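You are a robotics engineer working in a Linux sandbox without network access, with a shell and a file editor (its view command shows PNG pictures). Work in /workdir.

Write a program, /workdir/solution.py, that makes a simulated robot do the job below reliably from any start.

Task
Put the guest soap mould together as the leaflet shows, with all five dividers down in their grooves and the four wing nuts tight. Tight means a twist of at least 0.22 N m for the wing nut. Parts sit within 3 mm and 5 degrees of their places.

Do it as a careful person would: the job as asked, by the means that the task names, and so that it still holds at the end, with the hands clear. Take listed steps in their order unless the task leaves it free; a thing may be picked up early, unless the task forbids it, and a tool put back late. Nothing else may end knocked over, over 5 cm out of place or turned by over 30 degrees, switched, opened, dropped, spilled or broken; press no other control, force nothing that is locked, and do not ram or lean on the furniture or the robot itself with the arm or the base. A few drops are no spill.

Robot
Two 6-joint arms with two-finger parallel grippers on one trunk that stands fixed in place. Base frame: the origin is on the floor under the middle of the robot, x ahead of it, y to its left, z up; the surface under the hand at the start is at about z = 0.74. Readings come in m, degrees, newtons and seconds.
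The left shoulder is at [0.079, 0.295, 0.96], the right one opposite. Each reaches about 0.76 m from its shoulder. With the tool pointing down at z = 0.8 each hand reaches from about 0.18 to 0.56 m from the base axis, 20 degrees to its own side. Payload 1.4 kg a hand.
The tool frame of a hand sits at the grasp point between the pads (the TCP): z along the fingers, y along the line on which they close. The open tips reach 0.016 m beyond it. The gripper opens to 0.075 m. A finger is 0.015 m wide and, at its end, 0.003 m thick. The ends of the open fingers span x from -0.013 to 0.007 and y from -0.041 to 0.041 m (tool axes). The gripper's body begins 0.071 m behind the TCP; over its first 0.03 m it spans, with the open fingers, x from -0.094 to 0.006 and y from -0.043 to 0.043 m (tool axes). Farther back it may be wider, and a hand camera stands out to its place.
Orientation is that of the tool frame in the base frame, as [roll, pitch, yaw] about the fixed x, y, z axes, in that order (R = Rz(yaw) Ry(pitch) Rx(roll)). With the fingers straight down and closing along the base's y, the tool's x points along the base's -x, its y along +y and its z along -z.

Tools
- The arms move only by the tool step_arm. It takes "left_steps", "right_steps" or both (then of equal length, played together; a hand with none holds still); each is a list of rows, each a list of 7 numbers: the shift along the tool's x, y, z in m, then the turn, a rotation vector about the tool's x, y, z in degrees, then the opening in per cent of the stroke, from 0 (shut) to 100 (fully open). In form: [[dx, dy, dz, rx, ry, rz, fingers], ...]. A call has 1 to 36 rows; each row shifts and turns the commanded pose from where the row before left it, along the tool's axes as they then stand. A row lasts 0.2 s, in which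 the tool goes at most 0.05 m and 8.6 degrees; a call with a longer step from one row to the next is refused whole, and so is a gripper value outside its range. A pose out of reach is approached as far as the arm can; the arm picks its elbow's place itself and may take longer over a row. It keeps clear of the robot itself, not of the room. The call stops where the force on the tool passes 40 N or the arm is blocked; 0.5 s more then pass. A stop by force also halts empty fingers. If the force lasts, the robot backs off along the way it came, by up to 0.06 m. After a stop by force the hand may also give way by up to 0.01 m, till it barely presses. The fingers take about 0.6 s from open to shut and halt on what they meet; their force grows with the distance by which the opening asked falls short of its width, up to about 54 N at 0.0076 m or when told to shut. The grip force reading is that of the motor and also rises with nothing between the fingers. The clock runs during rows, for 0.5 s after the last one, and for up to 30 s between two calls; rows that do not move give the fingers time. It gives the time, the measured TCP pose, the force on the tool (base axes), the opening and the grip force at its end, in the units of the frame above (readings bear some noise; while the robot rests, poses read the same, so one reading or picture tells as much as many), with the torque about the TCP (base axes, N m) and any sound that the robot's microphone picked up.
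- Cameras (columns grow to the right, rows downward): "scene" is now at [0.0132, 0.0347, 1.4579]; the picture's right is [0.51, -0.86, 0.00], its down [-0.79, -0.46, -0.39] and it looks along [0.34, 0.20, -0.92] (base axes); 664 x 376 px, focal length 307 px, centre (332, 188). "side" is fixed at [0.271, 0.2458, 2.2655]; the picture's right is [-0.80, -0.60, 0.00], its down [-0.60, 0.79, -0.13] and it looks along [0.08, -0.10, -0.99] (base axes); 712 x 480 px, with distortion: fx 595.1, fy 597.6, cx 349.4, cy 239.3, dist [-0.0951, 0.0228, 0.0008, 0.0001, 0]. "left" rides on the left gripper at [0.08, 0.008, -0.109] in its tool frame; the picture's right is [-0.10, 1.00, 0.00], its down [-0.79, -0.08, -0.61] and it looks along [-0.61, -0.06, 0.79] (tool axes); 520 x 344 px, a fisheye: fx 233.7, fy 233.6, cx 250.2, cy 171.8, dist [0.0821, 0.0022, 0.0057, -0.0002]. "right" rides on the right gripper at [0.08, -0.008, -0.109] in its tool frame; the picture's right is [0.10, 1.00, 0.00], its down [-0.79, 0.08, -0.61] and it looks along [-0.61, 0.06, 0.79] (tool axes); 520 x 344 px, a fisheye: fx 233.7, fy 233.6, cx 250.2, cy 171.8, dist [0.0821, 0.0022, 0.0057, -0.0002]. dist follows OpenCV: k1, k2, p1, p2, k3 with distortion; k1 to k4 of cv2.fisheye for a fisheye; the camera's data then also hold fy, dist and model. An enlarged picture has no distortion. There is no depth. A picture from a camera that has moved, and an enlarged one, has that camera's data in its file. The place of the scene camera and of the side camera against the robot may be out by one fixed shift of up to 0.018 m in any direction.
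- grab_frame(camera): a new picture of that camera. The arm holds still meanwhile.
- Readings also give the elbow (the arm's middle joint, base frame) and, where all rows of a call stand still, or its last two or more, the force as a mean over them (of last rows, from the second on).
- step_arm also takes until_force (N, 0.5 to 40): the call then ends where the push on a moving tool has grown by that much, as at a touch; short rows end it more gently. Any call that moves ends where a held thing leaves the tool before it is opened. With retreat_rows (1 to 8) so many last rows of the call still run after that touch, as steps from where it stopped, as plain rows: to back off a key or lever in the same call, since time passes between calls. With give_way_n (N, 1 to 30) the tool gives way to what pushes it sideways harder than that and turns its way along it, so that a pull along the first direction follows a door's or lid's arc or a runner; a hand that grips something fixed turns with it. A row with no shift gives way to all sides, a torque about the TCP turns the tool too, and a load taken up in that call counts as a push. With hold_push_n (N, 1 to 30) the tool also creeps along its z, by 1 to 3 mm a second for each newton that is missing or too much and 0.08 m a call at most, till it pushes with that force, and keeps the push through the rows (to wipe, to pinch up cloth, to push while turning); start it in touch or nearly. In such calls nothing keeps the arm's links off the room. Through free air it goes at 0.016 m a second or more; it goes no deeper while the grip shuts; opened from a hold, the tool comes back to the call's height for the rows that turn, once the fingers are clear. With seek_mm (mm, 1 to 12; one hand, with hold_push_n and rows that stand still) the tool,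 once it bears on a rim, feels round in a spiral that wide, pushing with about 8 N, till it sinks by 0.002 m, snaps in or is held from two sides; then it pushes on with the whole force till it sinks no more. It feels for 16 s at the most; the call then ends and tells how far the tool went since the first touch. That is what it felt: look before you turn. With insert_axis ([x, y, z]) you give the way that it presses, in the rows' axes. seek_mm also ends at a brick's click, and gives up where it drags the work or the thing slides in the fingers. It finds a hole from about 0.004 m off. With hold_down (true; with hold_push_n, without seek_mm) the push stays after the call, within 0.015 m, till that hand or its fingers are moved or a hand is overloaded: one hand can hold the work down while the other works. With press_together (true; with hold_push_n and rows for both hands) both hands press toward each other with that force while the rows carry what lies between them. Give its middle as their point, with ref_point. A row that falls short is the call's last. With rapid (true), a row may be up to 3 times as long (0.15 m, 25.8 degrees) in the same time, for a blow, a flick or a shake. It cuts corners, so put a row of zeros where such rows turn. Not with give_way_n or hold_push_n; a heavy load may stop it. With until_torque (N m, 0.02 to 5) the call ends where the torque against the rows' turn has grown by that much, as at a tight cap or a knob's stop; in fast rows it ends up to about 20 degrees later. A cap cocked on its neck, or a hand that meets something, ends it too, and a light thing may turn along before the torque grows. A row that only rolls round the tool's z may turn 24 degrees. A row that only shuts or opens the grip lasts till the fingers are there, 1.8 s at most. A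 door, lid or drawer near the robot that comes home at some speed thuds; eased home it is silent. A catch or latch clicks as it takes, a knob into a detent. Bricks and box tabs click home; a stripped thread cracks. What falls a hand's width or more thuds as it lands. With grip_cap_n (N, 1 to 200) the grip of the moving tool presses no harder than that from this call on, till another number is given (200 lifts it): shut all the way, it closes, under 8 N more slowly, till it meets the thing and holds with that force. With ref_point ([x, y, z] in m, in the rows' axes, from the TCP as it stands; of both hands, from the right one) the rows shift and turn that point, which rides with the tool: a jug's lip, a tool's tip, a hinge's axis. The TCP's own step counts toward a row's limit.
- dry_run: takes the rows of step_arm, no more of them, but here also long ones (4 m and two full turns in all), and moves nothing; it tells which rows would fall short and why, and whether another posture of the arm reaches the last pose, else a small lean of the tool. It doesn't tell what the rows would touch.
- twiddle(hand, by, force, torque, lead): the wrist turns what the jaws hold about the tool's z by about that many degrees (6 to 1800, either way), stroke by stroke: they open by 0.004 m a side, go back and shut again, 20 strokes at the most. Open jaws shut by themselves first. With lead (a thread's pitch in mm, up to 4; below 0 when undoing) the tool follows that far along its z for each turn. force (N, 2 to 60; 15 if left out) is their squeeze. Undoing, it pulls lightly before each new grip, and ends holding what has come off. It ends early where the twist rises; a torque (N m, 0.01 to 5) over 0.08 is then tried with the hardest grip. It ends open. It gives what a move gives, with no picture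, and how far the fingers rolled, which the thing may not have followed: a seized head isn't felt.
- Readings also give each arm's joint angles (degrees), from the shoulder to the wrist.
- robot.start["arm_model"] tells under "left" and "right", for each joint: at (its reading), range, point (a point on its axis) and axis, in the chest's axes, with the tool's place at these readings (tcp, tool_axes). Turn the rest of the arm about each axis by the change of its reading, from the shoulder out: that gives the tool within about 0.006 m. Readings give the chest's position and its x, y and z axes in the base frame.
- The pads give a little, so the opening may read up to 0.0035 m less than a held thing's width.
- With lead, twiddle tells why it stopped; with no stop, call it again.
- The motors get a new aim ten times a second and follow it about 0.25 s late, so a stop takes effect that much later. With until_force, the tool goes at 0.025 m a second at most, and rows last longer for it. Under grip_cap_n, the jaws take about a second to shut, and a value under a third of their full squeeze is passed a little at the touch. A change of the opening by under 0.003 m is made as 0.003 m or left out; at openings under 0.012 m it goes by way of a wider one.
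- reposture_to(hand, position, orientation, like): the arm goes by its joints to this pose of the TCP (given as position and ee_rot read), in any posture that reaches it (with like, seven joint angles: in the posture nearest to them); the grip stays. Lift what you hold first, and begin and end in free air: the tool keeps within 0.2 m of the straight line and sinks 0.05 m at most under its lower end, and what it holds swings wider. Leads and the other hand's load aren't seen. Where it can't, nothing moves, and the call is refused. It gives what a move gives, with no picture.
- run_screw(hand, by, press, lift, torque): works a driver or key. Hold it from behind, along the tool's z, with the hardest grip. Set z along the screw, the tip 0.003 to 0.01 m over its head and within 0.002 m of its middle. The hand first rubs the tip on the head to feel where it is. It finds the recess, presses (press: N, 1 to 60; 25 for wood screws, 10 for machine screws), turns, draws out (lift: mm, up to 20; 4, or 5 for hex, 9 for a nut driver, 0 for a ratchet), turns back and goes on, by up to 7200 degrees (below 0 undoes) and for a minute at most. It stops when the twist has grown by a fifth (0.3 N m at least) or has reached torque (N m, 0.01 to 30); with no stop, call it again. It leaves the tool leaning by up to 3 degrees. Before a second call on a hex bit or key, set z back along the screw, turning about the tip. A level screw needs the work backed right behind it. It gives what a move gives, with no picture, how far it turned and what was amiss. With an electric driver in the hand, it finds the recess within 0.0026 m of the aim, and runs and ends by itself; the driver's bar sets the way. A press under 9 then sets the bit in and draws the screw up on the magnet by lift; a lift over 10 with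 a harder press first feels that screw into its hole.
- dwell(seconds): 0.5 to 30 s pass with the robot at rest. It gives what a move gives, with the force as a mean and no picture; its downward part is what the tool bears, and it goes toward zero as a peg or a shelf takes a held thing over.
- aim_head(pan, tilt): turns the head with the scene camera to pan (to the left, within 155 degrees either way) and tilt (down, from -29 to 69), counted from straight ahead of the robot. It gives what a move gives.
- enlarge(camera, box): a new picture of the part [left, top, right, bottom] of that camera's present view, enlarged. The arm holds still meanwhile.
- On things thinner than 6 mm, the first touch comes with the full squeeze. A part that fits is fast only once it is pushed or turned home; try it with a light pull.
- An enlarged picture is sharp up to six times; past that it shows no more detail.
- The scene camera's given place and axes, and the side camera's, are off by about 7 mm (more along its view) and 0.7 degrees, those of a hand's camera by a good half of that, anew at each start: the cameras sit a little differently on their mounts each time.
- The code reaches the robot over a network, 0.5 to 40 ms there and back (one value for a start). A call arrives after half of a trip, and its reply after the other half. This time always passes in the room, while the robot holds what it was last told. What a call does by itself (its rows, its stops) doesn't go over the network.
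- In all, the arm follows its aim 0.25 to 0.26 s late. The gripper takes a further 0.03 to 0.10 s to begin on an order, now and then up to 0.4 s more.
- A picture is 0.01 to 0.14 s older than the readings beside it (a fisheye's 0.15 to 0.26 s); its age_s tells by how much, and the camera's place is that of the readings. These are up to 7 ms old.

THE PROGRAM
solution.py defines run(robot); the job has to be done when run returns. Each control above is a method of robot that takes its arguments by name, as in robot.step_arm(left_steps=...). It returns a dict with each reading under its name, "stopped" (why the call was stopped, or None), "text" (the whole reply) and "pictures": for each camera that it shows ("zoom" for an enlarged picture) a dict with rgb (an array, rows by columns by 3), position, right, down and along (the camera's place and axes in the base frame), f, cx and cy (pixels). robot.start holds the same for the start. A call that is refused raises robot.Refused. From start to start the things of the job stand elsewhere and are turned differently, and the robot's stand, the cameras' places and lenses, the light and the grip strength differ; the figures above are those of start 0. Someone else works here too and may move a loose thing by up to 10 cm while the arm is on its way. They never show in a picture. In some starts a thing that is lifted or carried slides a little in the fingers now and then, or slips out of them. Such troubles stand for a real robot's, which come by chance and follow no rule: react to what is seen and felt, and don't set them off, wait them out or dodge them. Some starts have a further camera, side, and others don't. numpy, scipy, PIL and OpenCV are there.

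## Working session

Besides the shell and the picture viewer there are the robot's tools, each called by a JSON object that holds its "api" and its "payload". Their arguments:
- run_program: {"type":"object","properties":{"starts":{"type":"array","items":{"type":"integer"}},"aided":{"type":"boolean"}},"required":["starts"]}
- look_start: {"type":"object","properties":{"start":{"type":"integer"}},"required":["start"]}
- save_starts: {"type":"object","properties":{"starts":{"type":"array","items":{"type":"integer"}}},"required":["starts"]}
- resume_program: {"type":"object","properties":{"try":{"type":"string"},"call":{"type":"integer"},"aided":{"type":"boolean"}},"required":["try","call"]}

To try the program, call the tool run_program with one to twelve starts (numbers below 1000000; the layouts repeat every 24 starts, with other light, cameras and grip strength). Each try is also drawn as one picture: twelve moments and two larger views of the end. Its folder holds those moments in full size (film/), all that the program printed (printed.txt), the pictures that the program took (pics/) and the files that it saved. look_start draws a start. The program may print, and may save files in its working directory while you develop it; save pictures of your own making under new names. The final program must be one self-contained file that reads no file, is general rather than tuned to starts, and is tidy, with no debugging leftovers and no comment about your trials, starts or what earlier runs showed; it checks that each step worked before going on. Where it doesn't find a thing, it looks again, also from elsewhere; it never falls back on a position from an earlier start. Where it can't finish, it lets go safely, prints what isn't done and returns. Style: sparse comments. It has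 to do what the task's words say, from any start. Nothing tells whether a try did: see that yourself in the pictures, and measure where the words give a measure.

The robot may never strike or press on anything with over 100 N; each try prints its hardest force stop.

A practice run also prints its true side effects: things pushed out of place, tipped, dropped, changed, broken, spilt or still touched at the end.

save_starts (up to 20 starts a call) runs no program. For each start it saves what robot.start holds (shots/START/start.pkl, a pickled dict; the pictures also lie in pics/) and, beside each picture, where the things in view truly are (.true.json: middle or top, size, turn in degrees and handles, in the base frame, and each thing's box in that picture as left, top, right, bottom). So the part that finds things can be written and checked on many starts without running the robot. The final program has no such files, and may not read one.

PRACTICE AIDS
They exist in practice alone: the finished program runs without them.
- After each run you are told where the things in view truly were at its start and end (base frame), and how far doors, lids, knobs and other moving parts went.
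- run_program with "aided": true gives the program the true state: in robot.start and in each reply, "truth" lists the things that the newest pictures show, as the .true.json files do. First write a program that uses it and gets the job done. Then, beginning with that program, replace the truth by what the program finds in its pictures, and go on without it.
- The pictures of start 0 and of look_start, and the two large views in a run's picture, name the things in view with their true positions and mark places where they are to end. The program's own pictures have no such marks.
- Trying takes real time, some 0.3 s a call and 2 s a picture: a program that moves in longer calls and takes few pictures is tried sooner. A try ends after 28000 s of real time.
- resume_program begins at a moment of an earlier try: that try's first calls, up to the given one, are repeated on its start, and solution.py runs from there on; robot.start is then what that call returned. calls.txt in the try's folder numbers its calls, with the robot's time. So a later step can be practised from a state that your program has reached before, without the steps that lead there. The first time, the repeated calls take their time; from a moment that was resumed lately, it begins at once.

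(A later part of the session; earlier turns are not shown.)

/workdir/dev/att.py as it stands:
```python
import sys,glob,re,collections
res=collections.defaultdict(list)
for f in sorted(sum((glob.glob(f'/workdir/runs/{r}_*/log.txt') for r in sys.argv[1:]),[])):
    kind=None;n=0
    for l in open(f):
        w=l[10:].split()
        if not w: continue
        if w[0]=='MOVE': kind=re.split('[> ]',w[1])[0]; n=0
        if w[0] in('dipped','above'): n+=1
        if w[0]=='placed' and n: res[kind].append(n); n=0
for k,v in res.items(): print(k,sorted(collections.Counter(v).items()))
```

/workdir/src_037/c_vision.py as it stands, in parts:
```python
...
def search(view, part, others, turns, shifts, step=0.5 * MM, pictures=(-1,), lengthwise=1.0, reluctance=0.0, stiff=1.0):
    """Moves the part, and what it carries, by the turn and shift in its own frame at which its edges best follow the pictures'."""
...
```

View /workdir/runs/039_start104/film.png

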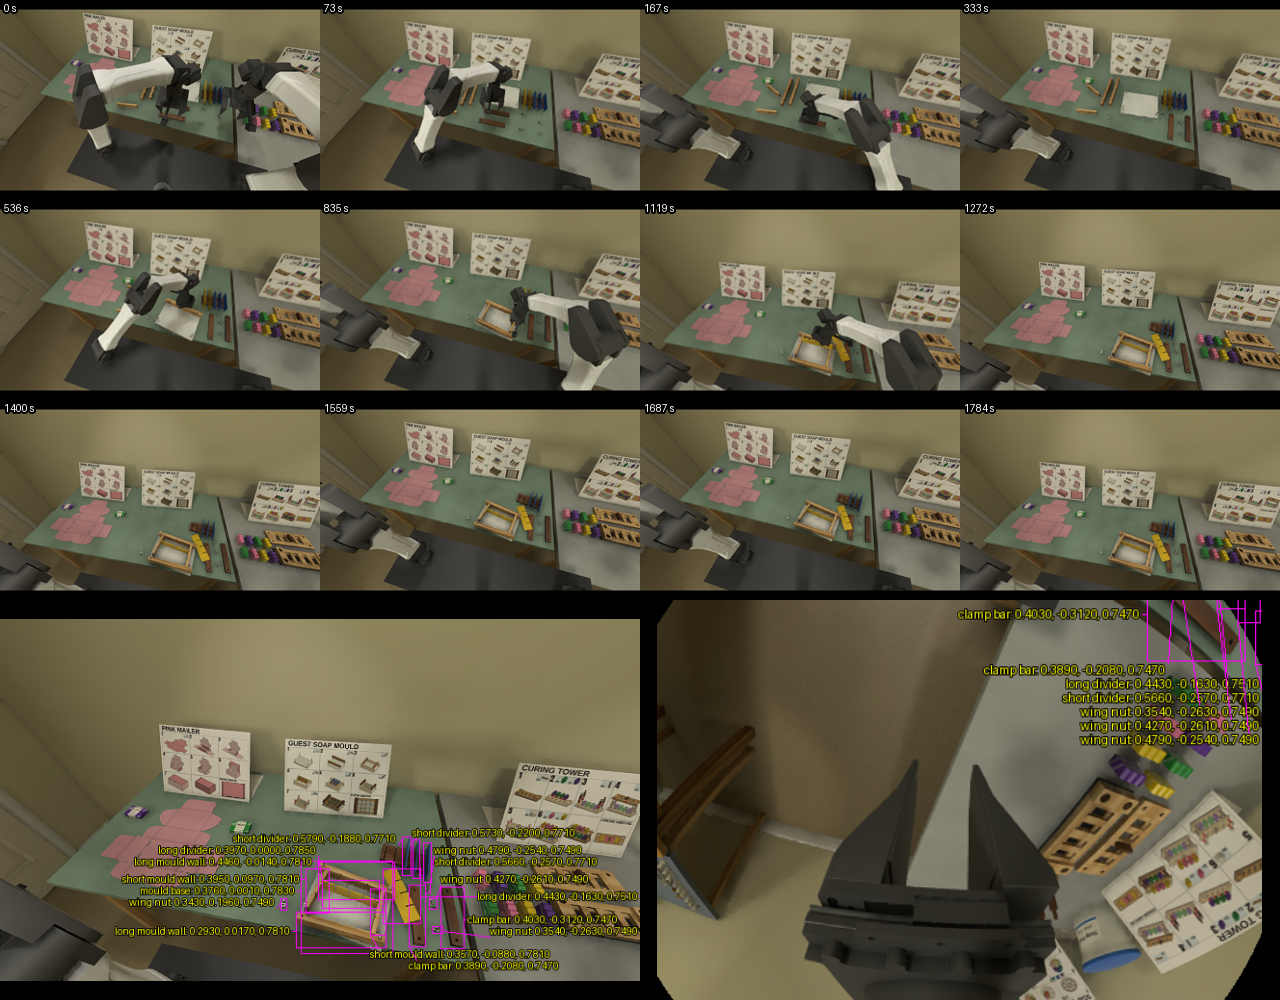

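```bash
cd /workdir && sed -n '/MOVE long/,/MOVE yellow>1/p' runs/039_start104/log.txt | grep -v "held change\|reach\|confirm" | cut -c1-190 | sed -n 1,150p
```

```text
 666  188 MOVE long>0 l c0.3 dx18 l-18
 678  191   . fit33 l [ 0.5 -1.  -0.6  0.2 -0.   0. ] ba:0.91/63 lo:0.76/143 lo:0.77/176 sh:0.87/130
 681  194   . fit34 l [-0.1  0.1 -0.4  0.  -0.  -0. ] ba:0.94/65 lo:0.79/144 lo:0.74/169 sh:0.85/126
 684  196 took long [-0.23 -0.    0.21 -0.   -0.33 -0.  ] width 0.0176 50.0
 698  201   . fit35 l [ 0.6 -0.1  1.7 -0.3 -0.   0. ] ba:0.96/201 lo:0.74/142 ra:0.98/41 ye:0.95/80 ye:0.70/69
 698  201   study [-1. -2.  0.] across 0.76/87
 698  201   TRUE-model long before [-0.3  0.1  0.1  0.5  0.5  1.   0.9] after [ 1.6  0.1 -0.   0.4  0.4  1.   1.3]
 703  203   above [ 0.19  0.12  0.5  68.88 70.17]
 704  204   pressed [-0.1  -0.09  0.09 60.63 61.03] [ 2.  -1.  -1.2]
 708  206   down [ 0.31 -0.27  0.59 46.86 47.71] [-1.7  1.2 -1. ]
 710  207   down [ 0.39 -0.29  0.24 33.78 34.54] [-0.1 -0.2  0. ]
 711  208   down [-0.02 -0.5  -0.01 20.76 21.58] [ 0.2  0.  -0.8]
 713  209   down [ 0.18 -0.08  0.19  9.06  9.46] [-0.4 -0.3 -0.5]
 716  211   down [ 3.05 -0.03  0.33  3.22  0.3 ] [-0.3  0.2  0.5]
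 720  213   down [ 3.38 -0.18  0.51  2.73 -0.59] [ 0.2  0.9 -0.3]
 724  215   down [ 3.34 -0.07  0.34  2.25 -1.06] [-1.6  1.3  0.6]
 728  217   down [ 3.32  0.34  0.58  2.5  -1.25] [-2.1  1.5  0.2]
 732  219   down [ 3.61 -0.36  0.65  2.66 -0.64] [0.6 0.1 0.9]
 739  225   . fit36 l [ 0.7  0.3  0.9 -0.1  0.1 -0. ] ba:0.97/98 lo:0.78/151 ra:0.93/40 ye:0.95/69 ye:0.82/96
 740  225   aside 50 scores 0.72 0.35
 741  225   . fit37 l [ 0. -0.  0. -0. -0. -0.] ba:0.97/98 lo:0.77/99 ra:0.93/40 ye:0.95/69 ye:0.83/96
 741  225   placed long [-0.24 -0.92 -0.12 -0.83 -0.01 -0.16] [-0.15 -0.1 ] 0.77/99 across 0.64/77
 741  225   TRUE-placed [0.3 0.2 1.1 1.3 0.9 0.  0.8]
 741  225 checkpoint
 743  225 MOVE long RELAY l c3.3 dx0 l-10
 753  228   . fit38 l [ 0.1 -0.1 -0.8  0.2 -0.  -0.2] ba:0.96/53 lo:0.79/159 lo:0.79/45 sh:0.88/133
 758  231   . fit39 l [-0.1 -0.4 -0.   0.1  0.  -0. ] ba:0.96/45 lo:0.73/148 lo:0.97/34 sh:0.89/135
 761  233 took long [-0.12  0.   -0.08  0.    0.01  0.  ] width 0.0176 50.0
 774  238   . fit40 l [ 0.3 -0.4 -0.1  0.   0.  -0.1] lo:0.83/149 sh:0.78/132 sh:1.00/82 nu:0.80/86
 774  238   study [-1. -1.  0.] across 0.72/48
 774  238   TRUE-model long before [-2.4 -2.8  0.3 -0.6 -0.   0.   0.2] after [-1.4 -2.6  0.8  0.1  0.3  0.   0.3]
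 782  242 set down [-0.21  2.2  -0.67  0.14  0.12  0.24]
 784  244 checkpoint
 785  244 MOVE long>1 l c0.0 dx0 l-10
 793  247   . fit41 l [ 0.5  0.1 -0.3 -0.  -0.2 -0.1] lo:0.78/180 lo:0.66/49 sh:0.87/112 sh:1.00/66
 796  250   . fit42 l [-0.   0.1 -0.4  0.1 -0.2  0. ] lo:0.82/195 lo:0.75/18 sh:0.87/112 sh:1.00/71
 801  253 took long [ 0.72 -0.    1.36  0.    0.01 -0.  ] width 0.0176 50.5
 815  258   . fit43 l [ 1.   0.1  0.9  0.1  0.3 -0. ] ba:1.00/33 lo:0.88/136 lo:0.63/107
 815  258   study [ 1. -1.  0.] across 0.76/47
 815  258   TRUE-model long before [ 0.7  0.6 -0.3 -0.3  0.7  1.   1.2] after [ 0.   0.5 -0.2  1.1 -0.6  1.   1.7]
 818  259   above [ 0.09  0.63  0.08 72.85 72.55]
 820  260   pressed [ 0.19  0.43  0.79 59.88 60.03] [-0.5  0.1 -0.3]
 822  261   down [ 0.22  0.58  0.38 50.47 49.97] [ 0.4 -1.  -0.6]
 823  262   down [ 0.51  0.79  1.35 35.62 35.85] [ 0.3 -0.3 -0.2]
 825  263   down [ 0.2   0.86  0.74 20.89 20.52] [-0.2 -0.6  0. ]
 827  264   down [-0.1   1.22  1.31  5.82  6.71] [-0.2 -0.3 -0.4]
 832  266   down [0.38 0.6  0.52 0.7  1.42] [-0.1  0.4  1.3]
 839  272   . fit44 l [ 0.3 -0.7  0.3 -0.   0.2 -0. ] ba:0.83/86 lo:0.93/138 lo:0.50/75
 840  272   aside 53 scores 0.77 0.33
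 841  272   . fit45 l [-0.  -0.2  0.  -0.   0.  -0. ] ba:0.82/90 lo:0.93/138 lo:0.50/74
 841  272   placed long [-0.38 -1.48  0.54 -0.34  0.19  0.38] [0.94 0.14] 0.93/138 across 0.70/28
 841  272   TRUE-placed [0.2 2.  0.5 0.7 0.1 0.  0.4]
 841  272 checkpoint
 843  272 MOVE short>1 l c0.0 dx12 l-10
 851  275   . fit46 l [ 0.5 -0.3  0.2  0.   0.  -0.1] sh:0.68/55 sh:0.89/134
 854  278   . fit47 l [-0.3  0.   0.   0.   0.  -0.1] sh:0.59/41 sh:0.85/129
 856  280 took short [-0.67 -0.   -0.49  0.   -0.11  0.  ] width 0.0112 50.4
 870  285   . fit48 l [-0.2  0.2  0.4 -0.  -0.  -0. ] ba:0.82/190 lo:0.89/249 lo:0.57/73 sh:0.98/51 sh:0.84/91
 870  285   study [-1.  0.  0.] across 0.81/56
 870  285   TRUE-model short before [ 0.3 -0.7  0.2  0.6  0.   5.   5.4] after [ 1.3 -0.6  0.4  1.   0.2  5.   5.5]
 873  286   dipped [-11.22   0.49   0.66  31.84  51.08] [-1.1  1.2  0.2]
 882  287   lowered [ 1.57  0.41  0.8  29.56 31.84] [1.2 0.2 0.4]
 884  288   down [ 1.49  0.4   0.4  21.49 21.45] [ 2.3 -1.5 -0.9]
 886  289   down [ 1.21 -0.1   0.12  5.69  5.81] [ 0.2 -0.5  1.9]
 891  291   down [1.23 1.22 0.85 0.31 0.52] [-1.3  0.   2.1]
 897  297   . fit49 l [-0.4  0.1  0.2 -0.  -0.   0. ] ba:0.83/181 lo:0.88/149 lo:0.56/99 sh:0.97/37 sh:0.80/60 nu:0.58/59
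 898  297   aside 55 scores 0.73 0.23
 899  297   . fit50 l [-0.  0.  0. -0. -0. -0.] ba:0.84/184 lo:0.89/150 lo:0.55/98 sh:0.97/37 sh:0.79/60 nu:0.62/60
 899  297   placed short [-0.11  1.38  0.43  0.81 -0.17 -0.49] [0.24 0.62] 0.79/60 across 0.76/16
 899  297   TRUE-placed [ 0.1 -1.   0.6  1.   0.3  0.   0.9]
 899  297 checkpoint
 900  297 MOVE short>0 l c0.2 dx12 l-18
 905  300   . fit51 l [-0.3  0.1 -0.5 -0.1 -0.1  0. ] sh:0.60/102
 907  303   . fit52 l [-0.1 -0.3 -0.1 -0.  -0.1 -0. ] sh:0.72/121
 909  305 took short [ 0.13  0.    1.97 -0.   -0.01  0.  ] width 0.0112 50.5
 922  310   SLID [  0.13   0.   -10.32   0.     6.     0.  ]
 923  310   . fit53 l [ 0.3  0.5  1.  -0.  -0.2  0. ] ba:0.99/217 lo:0.95/234 lo:0.63/104 sh:0.81/96 sh:0.69/81 ba:1.00/145 ba:1.00/145 ye:0.45/10
 923  310   study [  0.13 -10.32   6.  ] across 0.58/55
 923  310   TRUE-model short before [ 0.9 -0.2  1.2 -0.   0.9  6.   5.2] after [-4.5  0.2 10.3 17.2  3.5  6.  11.8]
 927  311   dipped [-9.11 -0.07 -0.25 29.44 49.3 ] [ 1.9 -3.6 -0.2]
 934  312   lowered [ 5.48  0.15 -0.05 31.34 31.86] [ 0.5 -1.4 -0.4]
 939  314   down [ 2.94 -0.32 -0.76 23.44 22.51] [ 0.8 -1.6 -0.6]
 942  315   down [ 2.39 -0.59 -0.87 10.72  9.88] [1.3 0.  1.3]
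 948  317   down [ 3.32 -0.74 -1.22  7.23  5.49] [-1.   1.6  1.4]
 954  319   down [ 2.89 -1.38 -1.79  6.84  5.12] [0.2 0.4 2.3]
 960  321   down [ 3.53 -0.76 -1.48  5.02  3.97] [ 0.8 -3.8  4.8]
 968  327   . fit54 l [-0.1  0.3  0.4 -0.1 -0.3  0. ] ba:0.92/54 lo:0.94/82 lo:0.53/97 sh:0.69/41 sh:0.57/42 ba:0.99/145 ba:1.00/137 ye:0.65/71 bl:0.52/36
 969  327   aside 54 scores 0.52 0.30
 970  327   . fit55 l [ 0.1  0.   0.  -0.  -0.  -0. ] ba:0.90/53 lo:0.95/83 lo:0.53/92 sh:0.64/41 sh:0.48/28 ba:0.99/144 ba:1.00/137 ye:0.64/70 bl:0.49/34
 970  327   placed short [ 0.82  1.39  5.82 -2.06 -3.72 -0.05] [ 1.44 10.19] 0.64/41 across 0.11/5
 970  327   TRUE-placed [ 1.1 -2.4  9.1  5.4 11.6  7.   4.3]
 970  327 checkpoint
 970  327 MOVE short>0 r c0.0 dx12 l-10
 987  331   . fit56 r [ 0.4  0.4  0.8  0.2 -0.2 -0.1] ba:0.91/159 lo:0.88/175 lo:0.73/84 sh:0.86/62 sh:0.57/50 ba:0.99/143 ba:1.00/128 ye:0.55/28
 991  334   . fit57 r [ 0.3  0.1  0.1  0.1 -0.  -0. ] ba:0.92/112 lo:0.93/157 lo:0.60/62 sh:0.72/53 sh:0.54/44 ba:1.00/145 ba:0.99/138
 995  336 took short [ 0.91 -0.    1.23 -0.   -0.02  0.  ] width 0.0115 50.2
1009  341   . fit58 r [-0.1  0.5  0.4  0.2 -0.1  0. ] ba:0.98/152 lo:0.89/224 lo:0.68/93 sh:0.72/69 sh:0.56/44 ba:0.61/91 ba:1.00/146
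1009  341   study [ 3.62  1.49 -2.  ] across 0.56/37
1009  341   TRUE-model short before [ 0.2 -0.3  8.8 12.7  5.4  2.   5.3] after [-0.2 -0.4  7.8 12.7  3.3  2.   6.2]
1013  342   dipped [-12.18  -2.61  -2.28  28.27  48.12] [-1.6  0.2 -0.5]
1015  343   shaken [-11.33  -1.7   -0.98  29.83  49.55] [ 0.3  0.3 -0.2]
1022  344   lowered [ 4.41 -0.54 -0.04 32.32 32.77] [ 1.2 -0.8 -0.7]
1028  346   down [ 5.13  1.15  2.05 28.7  25.81] [0.4 0.5 1.5]
1034  348   down [ 6.11  1.27  2.19 27.37 23.56] [-1.4 -0.7  3. ]
1041  350   down [ 5.32  1.78  2.77 24.42 20.69] [-1.3  0.3  1.9]
1051  356   SLID [ 1.13  0.    1.02  0.   -4.    0.  ]
1052  356   . fit59 r [ 0.5  0.4  0.6  0.1 -0.  -0.1] ba:0.73/114 lo:0.91/235 lo:0.71/98 sh:0.84/72 sh:0.54/40 ba:0.59/88 ba:1.00/148
1052  356   study [ 1.13  1.02 -4.  ] across 0.48/30
1052  356   TRUE-model short before [-1.  -1.   9.6 11.4  6.3  3.   5.2] after [-1.  -1.4  8.5  5.3 10.1  3.   1.1]
1056  357   dipped [-10.65   0.3    0.41  28.99  49.37] [-0.4  0.2 -0.6]
1066  358   lowered [ 3.87 -0.54 -0.7  33.28 33.67] [ 2.7  1.2 -0.4]
1073  360   down [ 3.59  0.63  1.02 29.92 27.59] [-1.5 -0.1  2.9]
1079  362   down [ 4.95  0.47  0.71 29.24 26.2 ] [-0.8 -0.6  4. ]
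1086  364   down [ 4.42  0.54  0.92 26.99 24.19] [-0.8  0.   3.5]
1095  370   SLID [ 2.12  0.   -0.91  0.   -4.    0.  ]
1096  370   . fit60 r [-0.2  0.1  0.1  0.2 -0.   0. ] ba:1.00/168 lo:0.90/220 lo:0.69/94 sh:0.85/66 sh:0.54/40 ba:0.80/119 ba:1.00/138
1096  370   study [ 2.12 -0.91 -4.  ] across 0.69/34
1096  370   TRUE-model short before [-0.8 -0.7  8.6 12.4  3.5  1.   5.1] after [-1.  -0.9  9.3  9.   8.2  1.   1.8]
1100  371   dipped [-11.88   0.41   0.03  26.04  47.63] [-1.1 -0.4 -0.1]
1110  372   lowered [ 5.75 -0.37 -0.4  32.37 32.66] [ 2.   0.2 -0.9]
1116  374   down [ 4.6   0.3   0.45 28.53 26.15] [ 1.2 -0.3  2.3]
1121  376   down [ 0.93  0.57  0.37 19.24 18.72] [ 2.   0.5 -0.1]
1128  378   down [1.94 1.22 1.04 8.36 7.16] [ 1.1 -0.2  0.4]
1133  380   down [ 2.05  1.41  1.34 -0.02 -0.76] [1.4 1.  0.9]
1140  386   . fit61 r [ 0.6  0.  -0.   0.1 -0.  -0. ] ba:0.65/110 lo:0.74/118 lo:0.57/82 sh:0.82/67 sh:0.53/39 ba:1.00/148 ba:1.00/89 ye:0.42/17
1141  386   aside 54 scores 0.63 0.24
1143  386   . fit62 r [ 0.   0.1 -0.   0.  -0.   0. ] ba:0.65/109 lo:0.75/120 lo:0.58/84 sh:0.89/71 sh:0.53/39 ba:1.00/148 ba:1.00/89 ye:0.40/16
1143  386   placed short [ 0.95  1.27  3.44  0.45 -1.22  1.38] [1.99 4.89] 0.89/71 across 0.41/11
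1143  386   TRUE-placed [-0.3 -1.9  5.6  0.6 11.   6.   1.1]
1143  386 checkpoint
1143  386 MOVE short>0 r c0.0 dx12 l-10
1149  389   . fit63 r [-0.3  0.   0.1 -0.  -0.   0. ] ba:0.99/97 lo:0.82/153 lo:0.60/59 sh:0.79/60 sh:0.54/40 ba:0.64/95 ba:0.99/133 ye:0.67/38
1153  392   . fit64 r [ 0.2  0.2  0.3  0.   0.  -0.1] ba:0.78/104 lo:0.87/154 lo:0.54/61 sh:0.85/55 sh:0.54/40 ba:0.99/143 ba:1.00/139
1156  394 took short [ 0.93 -0.    0.95  0.    0.21 -0.  ] width 0.0112 50.7
1170  399   . fit65 r [ 0.2 -0.2  0.7  0.3  0.  -0. ] ba:0.81/125 lo:0.43/104 lo:0.62/65 sh:0.47/44 sh:0.45/33 ba:0.65/96 ba:1.00/145
1170  399   study [0. 0. 0.] across 0.41/26
1170  399   TRUE-model short before [ 1.1 -0.4  5.7 10.3  1.3  2.   5.2] after [ 1.7 -0.8  5.1  7.7  2.8  2.   3.7]
1175  400   dipped [-13.97  -1.22  -1.58  35.67  57.28] [-1.2 -0.3  0.8]
1178  401   shaken [-14.32  -1.16  -1.46  35.09  56.25] [-0.3  0.3  0.6]
1187  402   lowered [-0.88  1.6   1.65 28.68 30.94] [ 0.8  1.1 -1.9]
1189  403   down [-1.14  1.52  1.36 19.15 19.58] [-0.6  0.9 -0.7]
1191  404   down [-0.22  0.74  0.85  3.19  4.05] [0.7 0.4 0. ]
1196  406   down [-0.58  1.49  1.85 -2.7  -2.51] [ 0.3  0.5 -0.3]
1203  412   . fit66 r [ 0.1  0.3 -0.2  0.1  0.  -0. ] ba:0.35/50 lo:0.17/25 lo:0.67/138 sh:0.92/70 sh:0.51/36 ba:0.96/142 ba:1.00/94 ye:0.45/23 ye:0.82/14
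1204  412   aside 53 scores 0.74 0.22
1205  412   . fit67 r [ 0.   0.1 -0.1  0.  -0.  -0. ] ba:0.34/49 lo:0.18/28 lo:0.58/88 sh:0.92/55 sh:0.50/35 ba:0.96/142 ba:1.00/93 ye:0.47/24 ye:0.82/14
1205  412   placed short [ 0.21  0.28 -0.16 -0.29  0.25 -0.07] [ 0.14 -0.46] 0.92/55 across 0.67/14
1205  412   TRUE-placed [-0.4 -0.3  1.2  1.4  0.3  0.   0.6]
1205  412 checkpoint
1206  412 MOVE yellow>1 r c0.3 dx14 l-18
```

```bash
cd /workdir && cat > dev/sl.py <<'EOF'
import glob,re,sys,numpy as np
from collections import Counter
n=Counter(); 
for f in sorted(glob.glob('/workdir/runs/*/log.txt')):
    r=int(f.split('/')[-2][:3])
    if r<int(sys.argv[1]): continue
    L=open(f).read().split('\n'); slid=None; inj=False; mv=''
    for l in L:
        if 'MOVE' in l: inj=False; mv=l[10:]
        if 'INJECT' in l: inj=True
        if 'SLID' in l: slid=l[12:]
        m=re.search(r'TRUE-model (\w+) before \[(.*?)\] after \[(.*?)\]',l)
        if m:
            b,a=(np.array(m.group(i).split(),float) for i in (2,3)); n[m.group(1)]+=1
            if m.group(1) in sys.argv[2:] and (slid or np.abs(b[[0,2,3,4]]).max()>5): print(f.split('/')[-2],mv,'INJ' if inj else '',slid,b,a)
            slid=None
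print(n)
EOF
python3 dev/sl.py 28 short long | cut -c1-220; cat src/c_vision.py | sed -n '/^def search/,/^def [a-z]*[^h](/p' | head -70
```

```text
029_start0 MOVE long>1 l c0.2 dx0 l-18  SLID [ 0.  0. -6.  0.  0.  0.] [ 0.4  0.8 -6.2 -6.1 -5.4  1.   0.5] [ 0.1  0.9 -0.4 -0.3  0.5  1.   0.5]
029_start19 MOVE short>0 l c0.0 dx12 l-10  SLID [-7.48  0.   -3.99  0.   -7.5   0.  ] [ -1.4  -0.  -16.4 -15.4 -17.2   5.    5.1] [  7.1  -0.4 -12.9 -14.4 -11.    5.    2.8]
029_start19 MOVE short>0 l c0.0 dx12 l-10  SLID [ 7.56  0.    2.24  0.   -4.5  -0.  ] [  4.9  -0.6 -13.2 -26.1  -1.3  16.    4.8] [ -1.7  -0.6 -15.7 -32.7   1.1  16.    1. ]
029_start19 MOVE short>0 l c0.0 dx12 l-10  SLID [-6. -0.  4.  0.  0.  0.] [ -2.5  -0.9 -15.7 -34.7   3.5  23.    5.1] [  2.4  -0.9 -19.6 -39.4  -0.3  23.    4.7]
029_start19 MOVE short>0 l c0.0 dx12 l-10  SLID [ 6.  0. -4.  0.  0.  0.] [  2.3  -0.5 -18.5 -37.5  -1.1  22.    4.6] [ -3.9  -0.5 -14.8 -32.5   2.4  22.    5.2]
031_start30 MOVE long>0 l c0.6 dx18 l0  SLID [ 3.32  0.   -4.24 -0.   -4.   -0.  ] [0.6 0.5 0.4 0.8 1.  0.  0.4] [-0.5  0.2  3.8  9.5 -1.   0.   2.7]
031_start33 MOVE long>0 l c1.2 dx-18 l0  SLID [ 1.69  0.   -3.34 -0.   -2.   -0.  ] [ 1.9  0.2 -3.6 -5.5 -2.7  1.   0.4] [ 1.8 -0.3  0.6 -0.1  0.4  1.   1. ]
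032_start37 MOVE long>1 l c0.2 dx0 l0  SLID [ 1.25  0.   -5.98 -0.   -4.   -0.  ] [-0.9 -0.9  2.3  2.7  1.9  0.   0.7] [-0.  -1.5  6.8 11.7  2.1  0.   2.8]
032_start42 MOVE long RELAY l c4.7 dx55 l-26  SLID [ 0.66  0.   -4.02 -0.   -2.   -0.  ] [-0.2  0.5 -0.4 -1.5  0.4  2.   1.4] [-0.2  0.3  2.2  4.1  0.   2.   2.9]
032_start42 MOVE long>0 l c0.3 dx0 l-18  SLID [-1. -0.  3.  0.  0.  0.] [-1.1 -0.1  3.8  3.   3.7  1.   0.8] [ 1.3 -0.4  1.6  0.6  1.7  1.   1.1]
035_start43 MOVE long>1 l c0.3 dx0 l0  SLID [  1.42   0.   -11.9    0.    -4.    -0.  ] [-0.7 -0.2 -3.5 -4.4 -2.7  1.   0.7] [-0.6 -0.5  7.  13.4  0.4  1.   4. ]
035_start45 MOVE long>1 l c1.1 dx-18 l0  SLID [ -2.   0. -13.   0.   0.   0.] [ -2.3   0.9 -13.4 -14.4 -12.3   1.    0.5] [ 0.3  0.7  0.1 -0.3  0.4  1.   0.9]
035_start46 MOVE long RELAY l c4.1 dx-18 l-10  SLID [-0.4   0.   -4.42  0.   -2.   -0.  ] [-0.6  0.3 -0.1 -0.1  1.   1.   0.5] [-0.6  0.6  1.4  5.6 -1.8  1.   2.5]
035_start63 MOVE short>0 l c0.0 dx12 l-10  SLID [ 1.  0. -3.  0.  0.  0.] [-0.1 -0.   1.1  1.3  2.1  5.   5.2] [-0.7  0.3  3.1  3.6  3.8  5.   5.5]
035_start65 MOVE long>1 l c0.5 dx0 l0  SLID [-0.  0. -3.  0.  0.  0.] [ 0.3  1.  -0.   0.6 -1.   0.   0.6] [ 1.2  1.2  1.7  4.8 -1.9  0.   1.6]
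036_start49 MOVE long>1 l c0.1 dx0 l-10  SLID [-1.68  0.   -6.03  0.    2.    0.  ] [ 0.5  0.2 -2.9 -2.9 -2.2  1.   0.6] [ 1.7  0.3  1.5  4.3 -0.7  1.   1.9]
036_start49 MOVE short>1 l c4.1 dx12 l-10 tip20/0  SLID [  4.78   0.    -9.96  -0.   -10.    -0.  ] [  2.    0.6  -9.7 -19.    1.2  15.    5.5] [ 0.5  0.7  0.1  1.7 -0.1 15.  15.6]
036_start54 MOVE long>1 l c0.0 dx0 l-10  SLID [-0.  0. -6.  0.  0.  0.] [ 0.5  0.2 -5.5 -4.8 -5.1  0.   0.4] [ 1.   0.2 -0.7 -0.1 -0.2  0.   0.4]
036_start54 MOVE short>0 l c3.7 dx12 l0 tip-20/0  SLID [ 0.  0. -4.  0.  0.  0.] [-1.7 -0.2 -3.  -4.3 -0.7  7.   4.9] [-0.7 -0.2  0.8  1.2  1.2  7.   6.5]
036_start57 MOVE long>1 l c0.1 dx0 l-10  SLID [ 0.  0. -4.  0.  0.  0.] [-2.5  3.6 -2.7 -2.4 -2.3  0.   0.2] [-1.9  3.6  0.1  0.7  0.2  0.   0.4]
036_start71 MOVE long>1 l c0.0 dx0 l-10  SLID [-0.36  0.   -2.98  0.   -2.    0.  ] [-1.3  0.3 -2.6 -2.  -3.2  0.   0.3] [ 0.7  0.1  0.1  0.4 -0.4  0.   0.4]
036_start75 MOVE long>0 l c0.0 dx0 l-10  SLID [ 0.68 -0.   -3.03 -0.   -2.   -0.  ] [-0.6 -0.4  1.4  1.8  1.9  0.   0.4] [ 1.2 -1.2  4.1  5.8  3.3  0.   0.9]
038_start104 MOVE short>0 l c0.3 dx12 l-18  SLID [ 1.37  0.   -3.46  0.    2.    0.  ] [-1.   0.4  1.2  1.   1.5  5.   4.9] [-2.4  0.7  3.4  5.4  1.9  5.   6.7]
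039_start104 MOVE short>0 l c0.2 dx12 l-18  SLID [  0.13   0.   -10.32   0.     6.     0.  ] [ 0.9 -0.2  1.2 -0.   0.9  6.   5.2] [-4.5  0.2 10.3 17.2  3.5  6.  11.8]
039_start104 MOVE short>0 r c0.0 dx12 l-10  None [ 0.2 -0.3  8.8 12.7  5.4  2.   5.3] [-0.2 -0.4  7.8 12.7  3.3  2.   6.2]
039_start104 MOVE short>0 r c0.0 dx12 l-10  SLID [ 1.13  0.    1.02  0.   -4.    0.  ] [-1.  -1.   9.6 11.4  6.3  3.   5.2] [-1.  -1.4  8.5  5.3 10.1  3.   1.1]
039_start104 MOVE short>0 r c0.0 dx12 l-10  SLID [ 2.12  0.   -0.91  0.   -4.    0.  ] [-0.8 -0.7  8.6 12.4  3.5  1.   5.1] [-1.  -0.9  9.3  9.   8.2  1.   1.8]
039_start104 MOVE short>0 r c0.0 dx12 l-10  None [ 1.1 -0.4  5.7 10.3  1.3  2.   5.2] [ 1.7 -0.8  5.1  7.7  2.8  2.   3.7]
039_start106 MOVE long>1 l c0.6 dx0 l0  SLID [ 2.37 -0.   -2.95 -0.   -4.   -0.  ] [-0.3 -0.5  2.1  1.5  2.7  1.   0.7] [-0.1 -0.8  4.5  8.4  0.7  1.   2.8]
Counter({'nut': 244, 'blue': 166, 'bar': 141, 'long': 116, 'short': 96, 'yellow': 88})
def search(view, part, others, turns, shifts, step=0.5 * MM, pictures=(-1,), lengthwise=1.0, reluctance=0.0, stiff=1.0):
    """Moves the part, and what it carries, by the turn and shift in its own frame at which its edges best follow the pictures'."""
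    pictures, start = [view.pictures[i] for i in pictures], part.T
    frame = inv(view.camera.world) @ part.world
    fields = [cv2.GaussianBlur(p.grain, (0, 0), max(0.5, 0.4 * step * p.focal[0] / np.linalg.norm(frame[:3, 3]))) for p in pictures]
    group = [(part, np.eye(4))] + [(p, p.T) for p in others if p.parent is part]
    best, least = (-1.0, start), [10] * len(pictures)
    for k, R in enumerate([np.eye(4)] + turns):
        part.T = start @ R
        edges = [(frame @ R @ T, visible_edges(p, view, others)) for p, T in group]
        X = np.vstack([apply(T, e["X"]) for T, e in edges])
        along = np.vstack([e["along"] @ T[:3, :3].T for T, e in edges])
        weights = np.concatenate([np.where(np.abs(e["along"][:, 0]) > 0.99, lengthwise, 1.0) for _, e in edges])
        X, along, weights = (v[::1 + len(weights) // 400] for v in (X, along, weights))
        totals = np.maximum([p.inside(p.project(X)) @ weights for p in pictures], least)
        if k == 0:
            least = np.maximum(0.8 * totals, 10)
        elif len(X) > 10:
            score = -reluctance * np.sqrt(np.linalg.norm(shifts * stiff, axis=1) / 0.01 + np.linalg.norm(rotvec(R[:3, :3])) / (6 * DEG))
            for picture, field, total in zip(pictures, fields, totals):
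                t = unit(picture.project(X + 1e-4 * along) - picture.project(X))
                uv = picture.project(X + (shifts @ frame[:3, :3].T)[:, None]).astype(np.float32)
                found = cv2.remap(field, uv[..., 0], uv[..., 1], cv2.INTER_LINEAR)
                score += (found[..., 0] * (t[:, 1] ** 2 - t[:, 0] ** 2) - found[..., 1] * 2 * t[:, 0] * t[:, 1]) @ weights / total / len(pictures)
            best = max(best, (score.max(), start @ pose(p=shifts[score.argmax()]) @ R), key=lambda b: b[0])
    part.T = best[1]
    return best[0]


def carve(colour, views, parts, spot, step=4 * MM):
```

```bash
cd /workdir && python3 dev/mm.py 1 039_start104:fit053 039_start104:fit048 2>&1 | tail -1; cat dev/mm.py; cat src/f_world.py
```

```text
AttributeError: 'NoneType' object has no attribute 'shape'
import cv2,numpy as np,sys
ims=[]
for a in sys.argv[2:]:
    r,n=a.split(':'); f=f'/workdir/runs/{r}/fit{int(n):03d}.jpg' if n.isdigit() else f'/workdir/runs/{r}/{n}'
    i=cv2.imread(f); s=min(1000/i.shape[1],560/i.shape[0]); i=cv2.resize(i,None,fx=s,fy=s,interpolation=cv2.INTER_AREA); c=np.zeros((560,1000,3),np.uint8); c[:i.shape[0],:i.shape[1]]=i[:560,:1000]; ims.append(c)
k=int(sys.argv[1])
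while len(ims)%k: ims.append(ims[0]*0)
cv2.imwrite('/workdir/pics/m.jpg',np.vstack([np.hstack(ims[i:i+k]) for i in range(0,len(ims),k)]))


# ---------------------------------------------------------------- looking

STANDING = sigmas(1.0, 1.0, 0.1, 0.1, 0.1, 0.5)
RACKED = sigmas(1.5, 1.0, 0.2, 1.0, 0.2, 0.7)
FITTED = sigmas(0.5, 0.5, 0.2, 0.4, 0.1, 0.3)
GRIPPED = sigmas(1.0, 0.3, 1.0, 0.4, 0.7, 0.5)
DISTURBED = sigmas(4, 4, 0.1, 0.1, 0.1, 3)
FALLEN = sigmas(5, 5, 5, 10, 4, 4)
WALLS, DIVIDERS = ("long", "short"), ("yellow", "blue")


def level(node, sigma):
    """The covariance, in the node's own axes, of sigmas given in the table's axes."""
    A = np.kron(np.eye(2), node.world[:3, :3].T)
    return A @ np.diag(sigma ** 2) @ A.T


class Part(Node):
    def __init__(self, kind, T, parent=None):
        super().__init__(T, SHAPES[kind], parent)
        self.kind, self.slot, self.relays = kind, None, 0
        self.done = self.lost = self.askew = False
        self.nominal = None if parent is None else T

    @property
    def propped(self):
        """Whether the part is loose but does not stand flat on the table."""
        return self.parent is None and (abs(self.T[2, 3] - TABLE) > 1.5 * MM or self.T[2, 2] < np.cos(2 * DEG))

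    def belief(self):
        """How far the part may have strayed since it was last seen, and from where."""
        if self.parent is None:
            return 0.25 * FALLEN if self.propped else level(self, STANDING)
        if not isinstance(self.parent, Part):
            return GRIPPED
        return RACKED if self.slot is None else FITTED, blend(self.nominal, self.T, 0.75)

    @property
    def middle(self):
        return apply(self.world, UP * self.shape.size[2] / 2)


class Eyes:
    def __init__(self, robot, arms):
        self.robot, self.arms = robot, arms
        self.hues, self.parts, self.earlier = {}, [], None

    def of(self, kind):
        return [part for part in self.parts if part.kind == kind]

    def picture(self, camera, box=None):
        if box is None:
            picture = Picture(self.robot.grab_frame(camera=camera)["pictures"][camera], self.hues.get(camera))
            self.hues.setdefault(camera, picture.hue)
            return picture
        return Picture(self.robot.enlarge(camera=camera, box=[int(v) for v in box])["pictures"]["zoom"], self.hues.get(camera))

    def view(self, arm, details=(), half=50):
        """The hand camera's picture, with enlarged ones round the given points."""
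        if not arm.still:
            arm.wait()
        pictures = [self.picture(arm.hand)]
        for X in details:
            uv = np.clip(pictures[0].project(apply(inv(arm.camera.world), X)), half, pictures[0].size - half)
            pictures.append(self.picture(arm.hand, np.r_[uv - half, uv + half]))
        return View(arm.camera, pictures, [body for a in self.arms for body in a.bodies])

    def in_sight(self, view):
        near = []
        for part in self.parts:
            X = apply(inv(view.camera.world) @ part.world, part.shape.rows[::7, :3])
            limit = 0.2 if part.kind == "nut" else 0.36
            if np.sum(view.pictures[0].inside(view.pictures[0].project(X)) & (np.linalg.norm(X, axis=1) < limit)) > 3:
                near.append(part)
        return near

    def shows(self, view, part):
        return len(visible_edges(part, view, self.parts)["X"]) > 60

    def calibrate_mount(self, arm):
        """Finds where the camera sits, from the open fingertips."""
        view = self.view(arm, [apply(f.world, UP * 0.008) for f in arm.fingers], 45)
        view.hiding = []
        given, best = arm.camera.T, (0, arm.camera.T)
        for depth in (0, -0.008, 0.008):
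            arm.camera.T = given @ shift(z=depth)
            fit = Fit([view], arm.fingers, {arm.camera: (sigmas(4, 4, 8, 0.05, 0.05, 0.3), given)}, reaches=(5, 3, 2, 1, 0.5))
            best = max(best, (min(fit.support(f)[0] for f in arm.fingers), arm.camera.T), key=lambda b: b[0])
        arm.camera.T = best[1]
        return best[0] > 0.55

    def fit(self, arm, view, unsure=None, reaches=(4, 2, 1, 0.5)):
        """Fits the hand and the parts in sight to a view, and learns from it where the arm truly is."""
        parts = self.in_sight(view)
        expected = arm.tool.T.copy()
        loose = {arm.tool: (arm.calibration.doubt(arm.q, arm.slack), expected)}
        for part in parts + [p.parent for p in parts if isinstance(p.parent, Part)]:
            loose[part] = (unsure or {}).get(part, part.belief())
        self.earlier = {node: node.T for node in loose}, arm.calibration.state.copy(), arm.calibration.cov.copy()
        if np.sqrt(np.trace(loose[arm.tool][0][3:, 3:])) > 2 * DEG:
            swing_onto(view, parts, arm.tool)
            Fit([view], parts, {arm.tool: loose[arm.tool]}, self.parts, (12, 8, 5, 3))
        fit = Fit([view], parts, loose, self.parts, reaches)
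        arm.calibration.learn(arm.q, arm.slack, untwist(inv(expected) @ arm.tool.T), fit.doubt(arm.tool))
        return fit

    def confirm(self, arm, fit, part):
        """Takes the last fit back unless it shows the part, or what it carries, where it was expected."""
        support, count = fit.support(part, *[p for p in self.parts if p.parent is part])
        log("  confirm", part.kind, "%.2f/%d" % (support, count), "across %.2f/%d" % fit.support(part, across=True))
        if support < 0.45 or count < 15:
            poses, arm.calibration.state, arm.calibration.cov = self.earlier
            for node, T in poses.items():
                node.T = T
            part.lost = True
            raise Lost(f"the {part.shape.name} is not where it was")
```

```bash
cd /workdir && grep -h "TROUBLE" runs/0{2[89],3[0-9]}_start*/log.txt | cut -c11- | sort | uniq -c | sort -rn | head -30; grep -h " took " runs/0{2[89],3[0-9]}_start*/log.txt | awk '{print $4}' | sort | uniq -c; grep -l "divider slipped\|wall slipped" runs/*/log.txt
```

```text
     14 TROUBLE dropped on purpose
     13 TROUBLE a wing nut is not to be had
     10 TROUBLE the wing nut is not where it was
      8 TROUBLE no way to bring a wing nut to its place
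      7 TROUBLE no way to bring a clamp bar to its place
      6 TROUBLE the way is blocked
      6 TROUBLE the short wall is not where it was
      6 TROUBLE the fingers do not get round the wing nut
      6 TROUBLE no way to bring a long wall to its place
      6 TROUBLE a long divider is not to be had
      5 TROUBLE the mould is not where it was
      5 TROUBLE the clamp bar slipped out
      5 TROUBLE the clamp bar is not where it was
      4 TROUBLE the wing nut slipped out
      4 TROUBLE the short divider does not go in
      4 TROUBLE the base is not where it was
      3 TROUBLE the fingers missed the stud
      2 TROUBLE the left arm does not follow
      2 TROUBLE the base did not follow
      1 TROUBLE the short wall does not go in
      1 TROUBLE the right arm does not follow
      1 TROUBLE the long divider slipped out
      1 TROUBLE stopped in row 9 (left hand): the arm was blocked (arm near the robot's body); the commanded pose is now the measured one
      1 TROUBLE stopped in row 3 (left hand): the force on the tool passed its limit at 40 N (the readings are from after the stop); the commanded pose is now the measured one
      1 TROUBLE stopped in row 1 (right hand): the arm was blocked (arm near the robot's body); the commanded pose is now the measured one
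      1 TROUBLE a long wall is missing
    170 bar
    119 blue
    115 long
    254 nut
      1 on_edge
     93 short
     84 yellow
runs/039_start104/log.txt
```

```bash
cd /workdir && python3 dev/mm.py 1 039_start104:53 039_start104:48 && python3 dev/att.py 039; cat src/e_arm.py
```

```text
long [(1, 8)]
short [(1, 9), (3, 1)]
yellow [(1, 8)]
blue [(1, 7), (2, 1), (4, 1)]


# ---------------------------------------------------------------- arms

FRICTION = np.array([0.28, 0.76, 0.55, 0.45, 0.42, 0.44]) * DEG
SWAY = FRICTION * (1, 1, -1, -1, 1, 1)
PLAY = np.array([0.17, 0.03, 0.03, 0.03, 0.08, 0.06]) * DEG
FOLDED = np.array([180, 180, 145, 180, 180, 180]) * DEG
DRIFT = sigmas(4, 4, 4, 1, 1, 1)
DOWN = np.diag([-1.0, 1.0, -1.0, 1.0])
PLATFORM = np.array([0.166, 0.44, 0.852])
KNUCKLES = np.array([(x, k * y, z, 1) for x, y, z in ((-0.094, 0.043, -0.071), (0.006, 0.043, -0.071), (0.097, 0.02, -0.096)) for k in (-1, 1)])


def line(start, end, step):
    gap = untwist(inv(start) @ end)
    n = int(max(np.linalg.norm(gap[:3]) / step, np.linalg.norm(gap[3:]) / (5 * DEG))) + 1
    return [blend(start, end, (i + 1) / n) for i in range(n)]


class Calibration:
    """A Kalman filter for the gap between the tool's reading and its true pose; its last six states are local."""

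    SIGMAS = np.r_[np.array([0.7, 1, 1.5, 2, 1.5, 3.5, 0.1, 0.4, 0.8, 0.8]) * DEG, [0.006] * 6, 0.5 * PLAY[0],
                   sigmas(15, 15, 2, 0.15, 0.15, 0.8), sigmas(1, 1, 1, 0.5, 0.5, 0.5), sigmas(0.8, 0.8, 0.8, 0.2, 0.2, 0.2)]

    def __init__(self, chain):
        self.chain = chain
        self.state = np.zeros(len(self.SIGMAS))
        self.state[6:10] = np.array([0.04, 0.1, 0.7, 1.0]) * DEG
        self.state[16] = PLAY[0]
        self.cov = np.diag(self.SIGMAS ** 2)

    def features(self, q, slack):
        T, P, A = self.chain.frames(q)
        J = np.vstack([np.cross(A, T[:3, 3] - P).T, A.T])
        masses = np.array([(P[1] + P[2]) / 2, (P[2] + P[3]) / 2, P[4], apply(T, (-0.03, 0, -0.09))])
        weights = np.outer([12, 9, 8, 7], -UP)
        load = [A[i] @ np.cross(masses - P[i], weights)[min(i - 1, 3):].sum(0) for i in range(1, 5)]
        base = np.eye(6)
        base[:3, 3:] = np.cross(np.eye(3), T[:3, 3] - P[0]).T
        world = np.hstack([J, J[:, 1:5] * load, J * (q - (0, 0.5, 1, 1.5, 0, 0)), J @ (slack / PLAY[0])[:, None], base])
        turned = np.kron(np.eye(2), T[:3, :3].T)
        return np.hstack([turned @ world, np.eye(6), turned])

    def gap(self, q, slack=np.zeros(6)):
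        return self.features(q, slack) @ self.state

    def doubt(self, q, slack):
        H = self.features(q, slack)
        return H @ self.cov @ H.T

    def travel(self, distance):
        keep = np.ones(len(self.state))
        keep[-6:] = 0.96 * np.exp(-distance / 0.12)
        self.state *= keep
        self.cov = self.cov * np.outer(keep, keep) + np.diag((1 - keep ** 2) * self.SIGMAS ** 2)

    def learn(self, q, slack, change, doubt):
        H = self.features(q, slack)
        before = H @ self.cov @ H.T
        gain = self.cov @ H.T @ np.linalg.inv(before)
        self.state += gain @ change
        self.cov -= gain @ (before - doubt) @ gain.T


class Arm:
    def __init__(self, robot, hand):
        self.robot, self.hand = robot, hand
        self.chain = Chain(robot.start, hand)
        self.calibration = Calibration(self.chain)
        self.aim = reading_pose(robot.start, hand)
        self.q = self.chain.angles(self.aim)
        self.slack = np.zeros(6)
        self.opening = STROKE
        self.tool = Node(self.aim)
        self.camera = Node(inv(self.aim) @ Picture(robot.start["pictures"][hand]).given, parent=self.tool)
        self.fingers = [Node(np.eye(4), FINGERS[side], self.tool) for side in (-1, 1)]
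        self.bodies = self.fingers + [Node(np.eye(4), PALM, self.tool)]
        self.held, self.grasped = None, 0.0
        self.still = True
        self.note(robot.start, [])

    def note(self, reply, path):
        """Takes in a reply, and follows the play in the gears along the path that led to it."""
        q = self.chain.angles(reading_pose(reply, self.hand))
        motor, link = self.q, self.q + self.slack
        for aim in path:
            motor = np.clip(motor, aim - FRICTION, aim + FRICTION)
            link = np.clip(link, motor - PLAY, motor + PLAY)
        self.slack = np.clip(link - q, -PLAY, PLAY)
        self.calibration.travel(np.linalg.norm((q - self.q) * (0.4, 0.4, 0.3, 0.2, 0.2, 0.1)))
        self.q, self.reply = q, reply
        self.width = reply[self.hand + "_gripper_width"]
        self.force = np.array(reply.get(self.hand + "_mean force", reply[self.hand + "_force"]))
        self.torque = np.array(reply[self.hand + "_torque"])
        self.tool.T = self.true_pose(q, self.slack)
        for side, node in zip((-1, 1), self.fingers):
            node.T = shift(y=side * (self.width + (1.0 * MM if self.held else 0)) / 2)

    def resume(self):
        """Makes the commanded pose the measured one."""
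        self.aim = self.chain.pose(self.q)
        position, orientation, like = (list(self.reply[f"{self.hand}_{key}"]) for key in ("position", "ee_rot", "joint angles"))
        with suppress(self.robot.Refused):
            self.note(self.robot.reposture_to(hand=self.hand, position=position, orientation=orientation, like=like), [])

    def true_pose(self, q, slack=np.zeros(6)):
        return self.chain.pose(q) @ twist(self.calibration.gap(q, slack))

    def angles_for(self, T):
        q = self.chain.angles(T)
        for _ in range(2):
            q = self.chain.angles(T @ inv(twist(self.calibration.gap(q))))
        return q

    def effort(self, T):
        """A cost for any number of poses: small well inside the arm's range, infinite outside it."""
        T = T.copy()
        T[..., :3, 3] -= self.calibration.state[17:20]
        q, spare = self.chain.solve(T)
        q = q - self.calibration.state[:6]
        spare = np.minimum(spare, self.chain.links[:2].sum() * (1 - np.cos(np.maximum(q[..., 2], 0) / 2)))
        room = np.minimum(q - self.chain.limits[:, 0], np.minimum(self.chain.limits[:, 1], FOLDED) - q).min(-1)
        clear = np.maximum(*(np.tensordot(KNUCKLES, T[..., i, :], (1, -1)) - PLATFORM[i] for i in (0, 2))).min(0)
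        margins = (1.5, spare / 0.035), (4, spare / 0.014), (1, room / (16 * DEG)), (6, (clear - 0.01) / 0.022)
        cost = sum(weight * np.clip(1 - left, 0, 1) ** 2 for weight, left in margins)
        return np.where((spare > 0.005) & (room > 4 * DEG) & (clear > 0.01), cost, np.inf)

    def strides(self, q, goal, pace):
        step = untwist(inv(self.chain.pose(q)) @ self.chain.pose(goal))
        return max(np.linalg.norm(step[:3]) / (0.045 * pace), np.linalg.norm(step[3:]) / (8 * DEG * max(pace, 1)))

    def rows(self, path):
        rows = []
        for q in path:
            T = self.chain.pose(q)
            step = untwist(inv(self.aim) @ T)
            rows.append([*map(float, step[:3]), *map(float, step[3:] / DEG), float(100 * self.opening / STROKE)])
            self.aim = T
        return rows

    def run(self, path, **options):
        return play({self: path}, **options)

    def wait(self, rows=2, **options):
        return self.run([self.chain.angles(self.aim)] * rows, **options)

    def jaws(self, opening):
        self.opening = opening
        return self.wait(3)

    def track(self, poses):
        """Joint aims that lead the joints' friction along these true poses."""
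        path = np.array([self.q] + [self.angles_for(T) for T in poses])
        lead = np.zeros(6)
        aims = []
        for before, q in zip(path, path[1:]):
            lead = np.clip(lead + 4 * (q - before), -FRICTION, FRICTION)
            aims.append(q + lead)
        return aims

    def along(self, first, step, middle, last):
        """Goes straight to the first pose in short steps, through the middle ones, and straight on to the last."""
        return self.run(self.track(line(self.tool.T, first[0], step) + middle + line(middle[-1], last[0], step)))

    def glide(self, T, step=0.012, **options):
        return self.run(self.track(line(self.tool.T, T, step)), **options)

    def error(self, T):
        return untwist(inv(T) @ self.tool.T)

    def trim(self, T, gain):
        """In free air, part of what the tool misses its goal by is put down to a drift of the command."""
        self.aim = self.aim @ twist(np.clip(self.error(T), -DRIFT, DRIFT) * np.repeat((gain, gain / 2.5), 3))

    def shake(self, T, size=2.2):
        """Sways the joints about the goal, less and less, which frees them of their friction."""
        goal = self.angles_for(T)
        return self.run([goal + SWAY * a * (-1) ** k for k, a in enumerate(np.linspace(size, 0.8, 8))] + [goal] * 2)

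    def settle(self, T, within, tries=3):
        for _ in range(tries):
            if np.all(np.abs(self.error(T)) < within):
                return True
            self.shake(T)
            self.trim(T, 0.5)
        return np.all(np.abs(self.error(T)) < within)


def play(paths, **options):
    """Runs joint paths of equal length, one for each arm given; tells whether a torque limit ended them."""
    arms, pace = list(paths), 3 if options.get("rapid") else 1
    last = [arm.chain.angles(arm.aim) for arm in arms]
    fine = []
    for goals in zip(*paths.values()):
        n = 1
        while True:
            knots = [np.linspace(q, goal, n + 1) for q, goal in zip(last, goals)]
            if all(arm.strides(a, b, pace) <= 1 for arm, k in zip(arms, knots) for a, b in zip(k, k[1:])):
                break
            n += 1 + n // 4
        fine += list(zip(*[k[1:] for k in knots]))
        last = goals
    for i in range(0, len(fine), 36):
        parts = list(zip(*fine[i:i + 36]))
        reply = arms[0].robot.step_arm(**{arm.hand + "_steps": arm.rows(p) for arm, p in zip(arms, parts)}, **options)
        for arm, p in zip(arms, parts):
            arm.note(reply, [] if reply["stopped"] else p)
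            arm.still = len(p) > 1 and np.abs(p[-1] - p[-2]).max() < 1e-6
            if reply["stopped"]:
                arm.aim = arm.chain.pose(arm.q)
        why = reply["stopped"] or ""
        for arm in arms:
            if arm.held and arm.held.slot is None and ("left the tool" in why or arm.width < 0.4 * arm.grasped):
                part, arm.held = arm.held, None
                part.attach(None)
                part.lost = True
                raise Lost(f"the {part.shape.name} slipped out")
            if np.any(np.abs(untwist(inv(arm.aim) @ arm.chain.pose(arm.q))) > sigmas(45, 45, 45, 15, 15, 35)):
                arm.resume()
                raise Trouble(f"the {arm.hand} arm does not follow")
        if "torque grew" in why:
            return True
        if why:
            raise Trouble(why)
    return False
```

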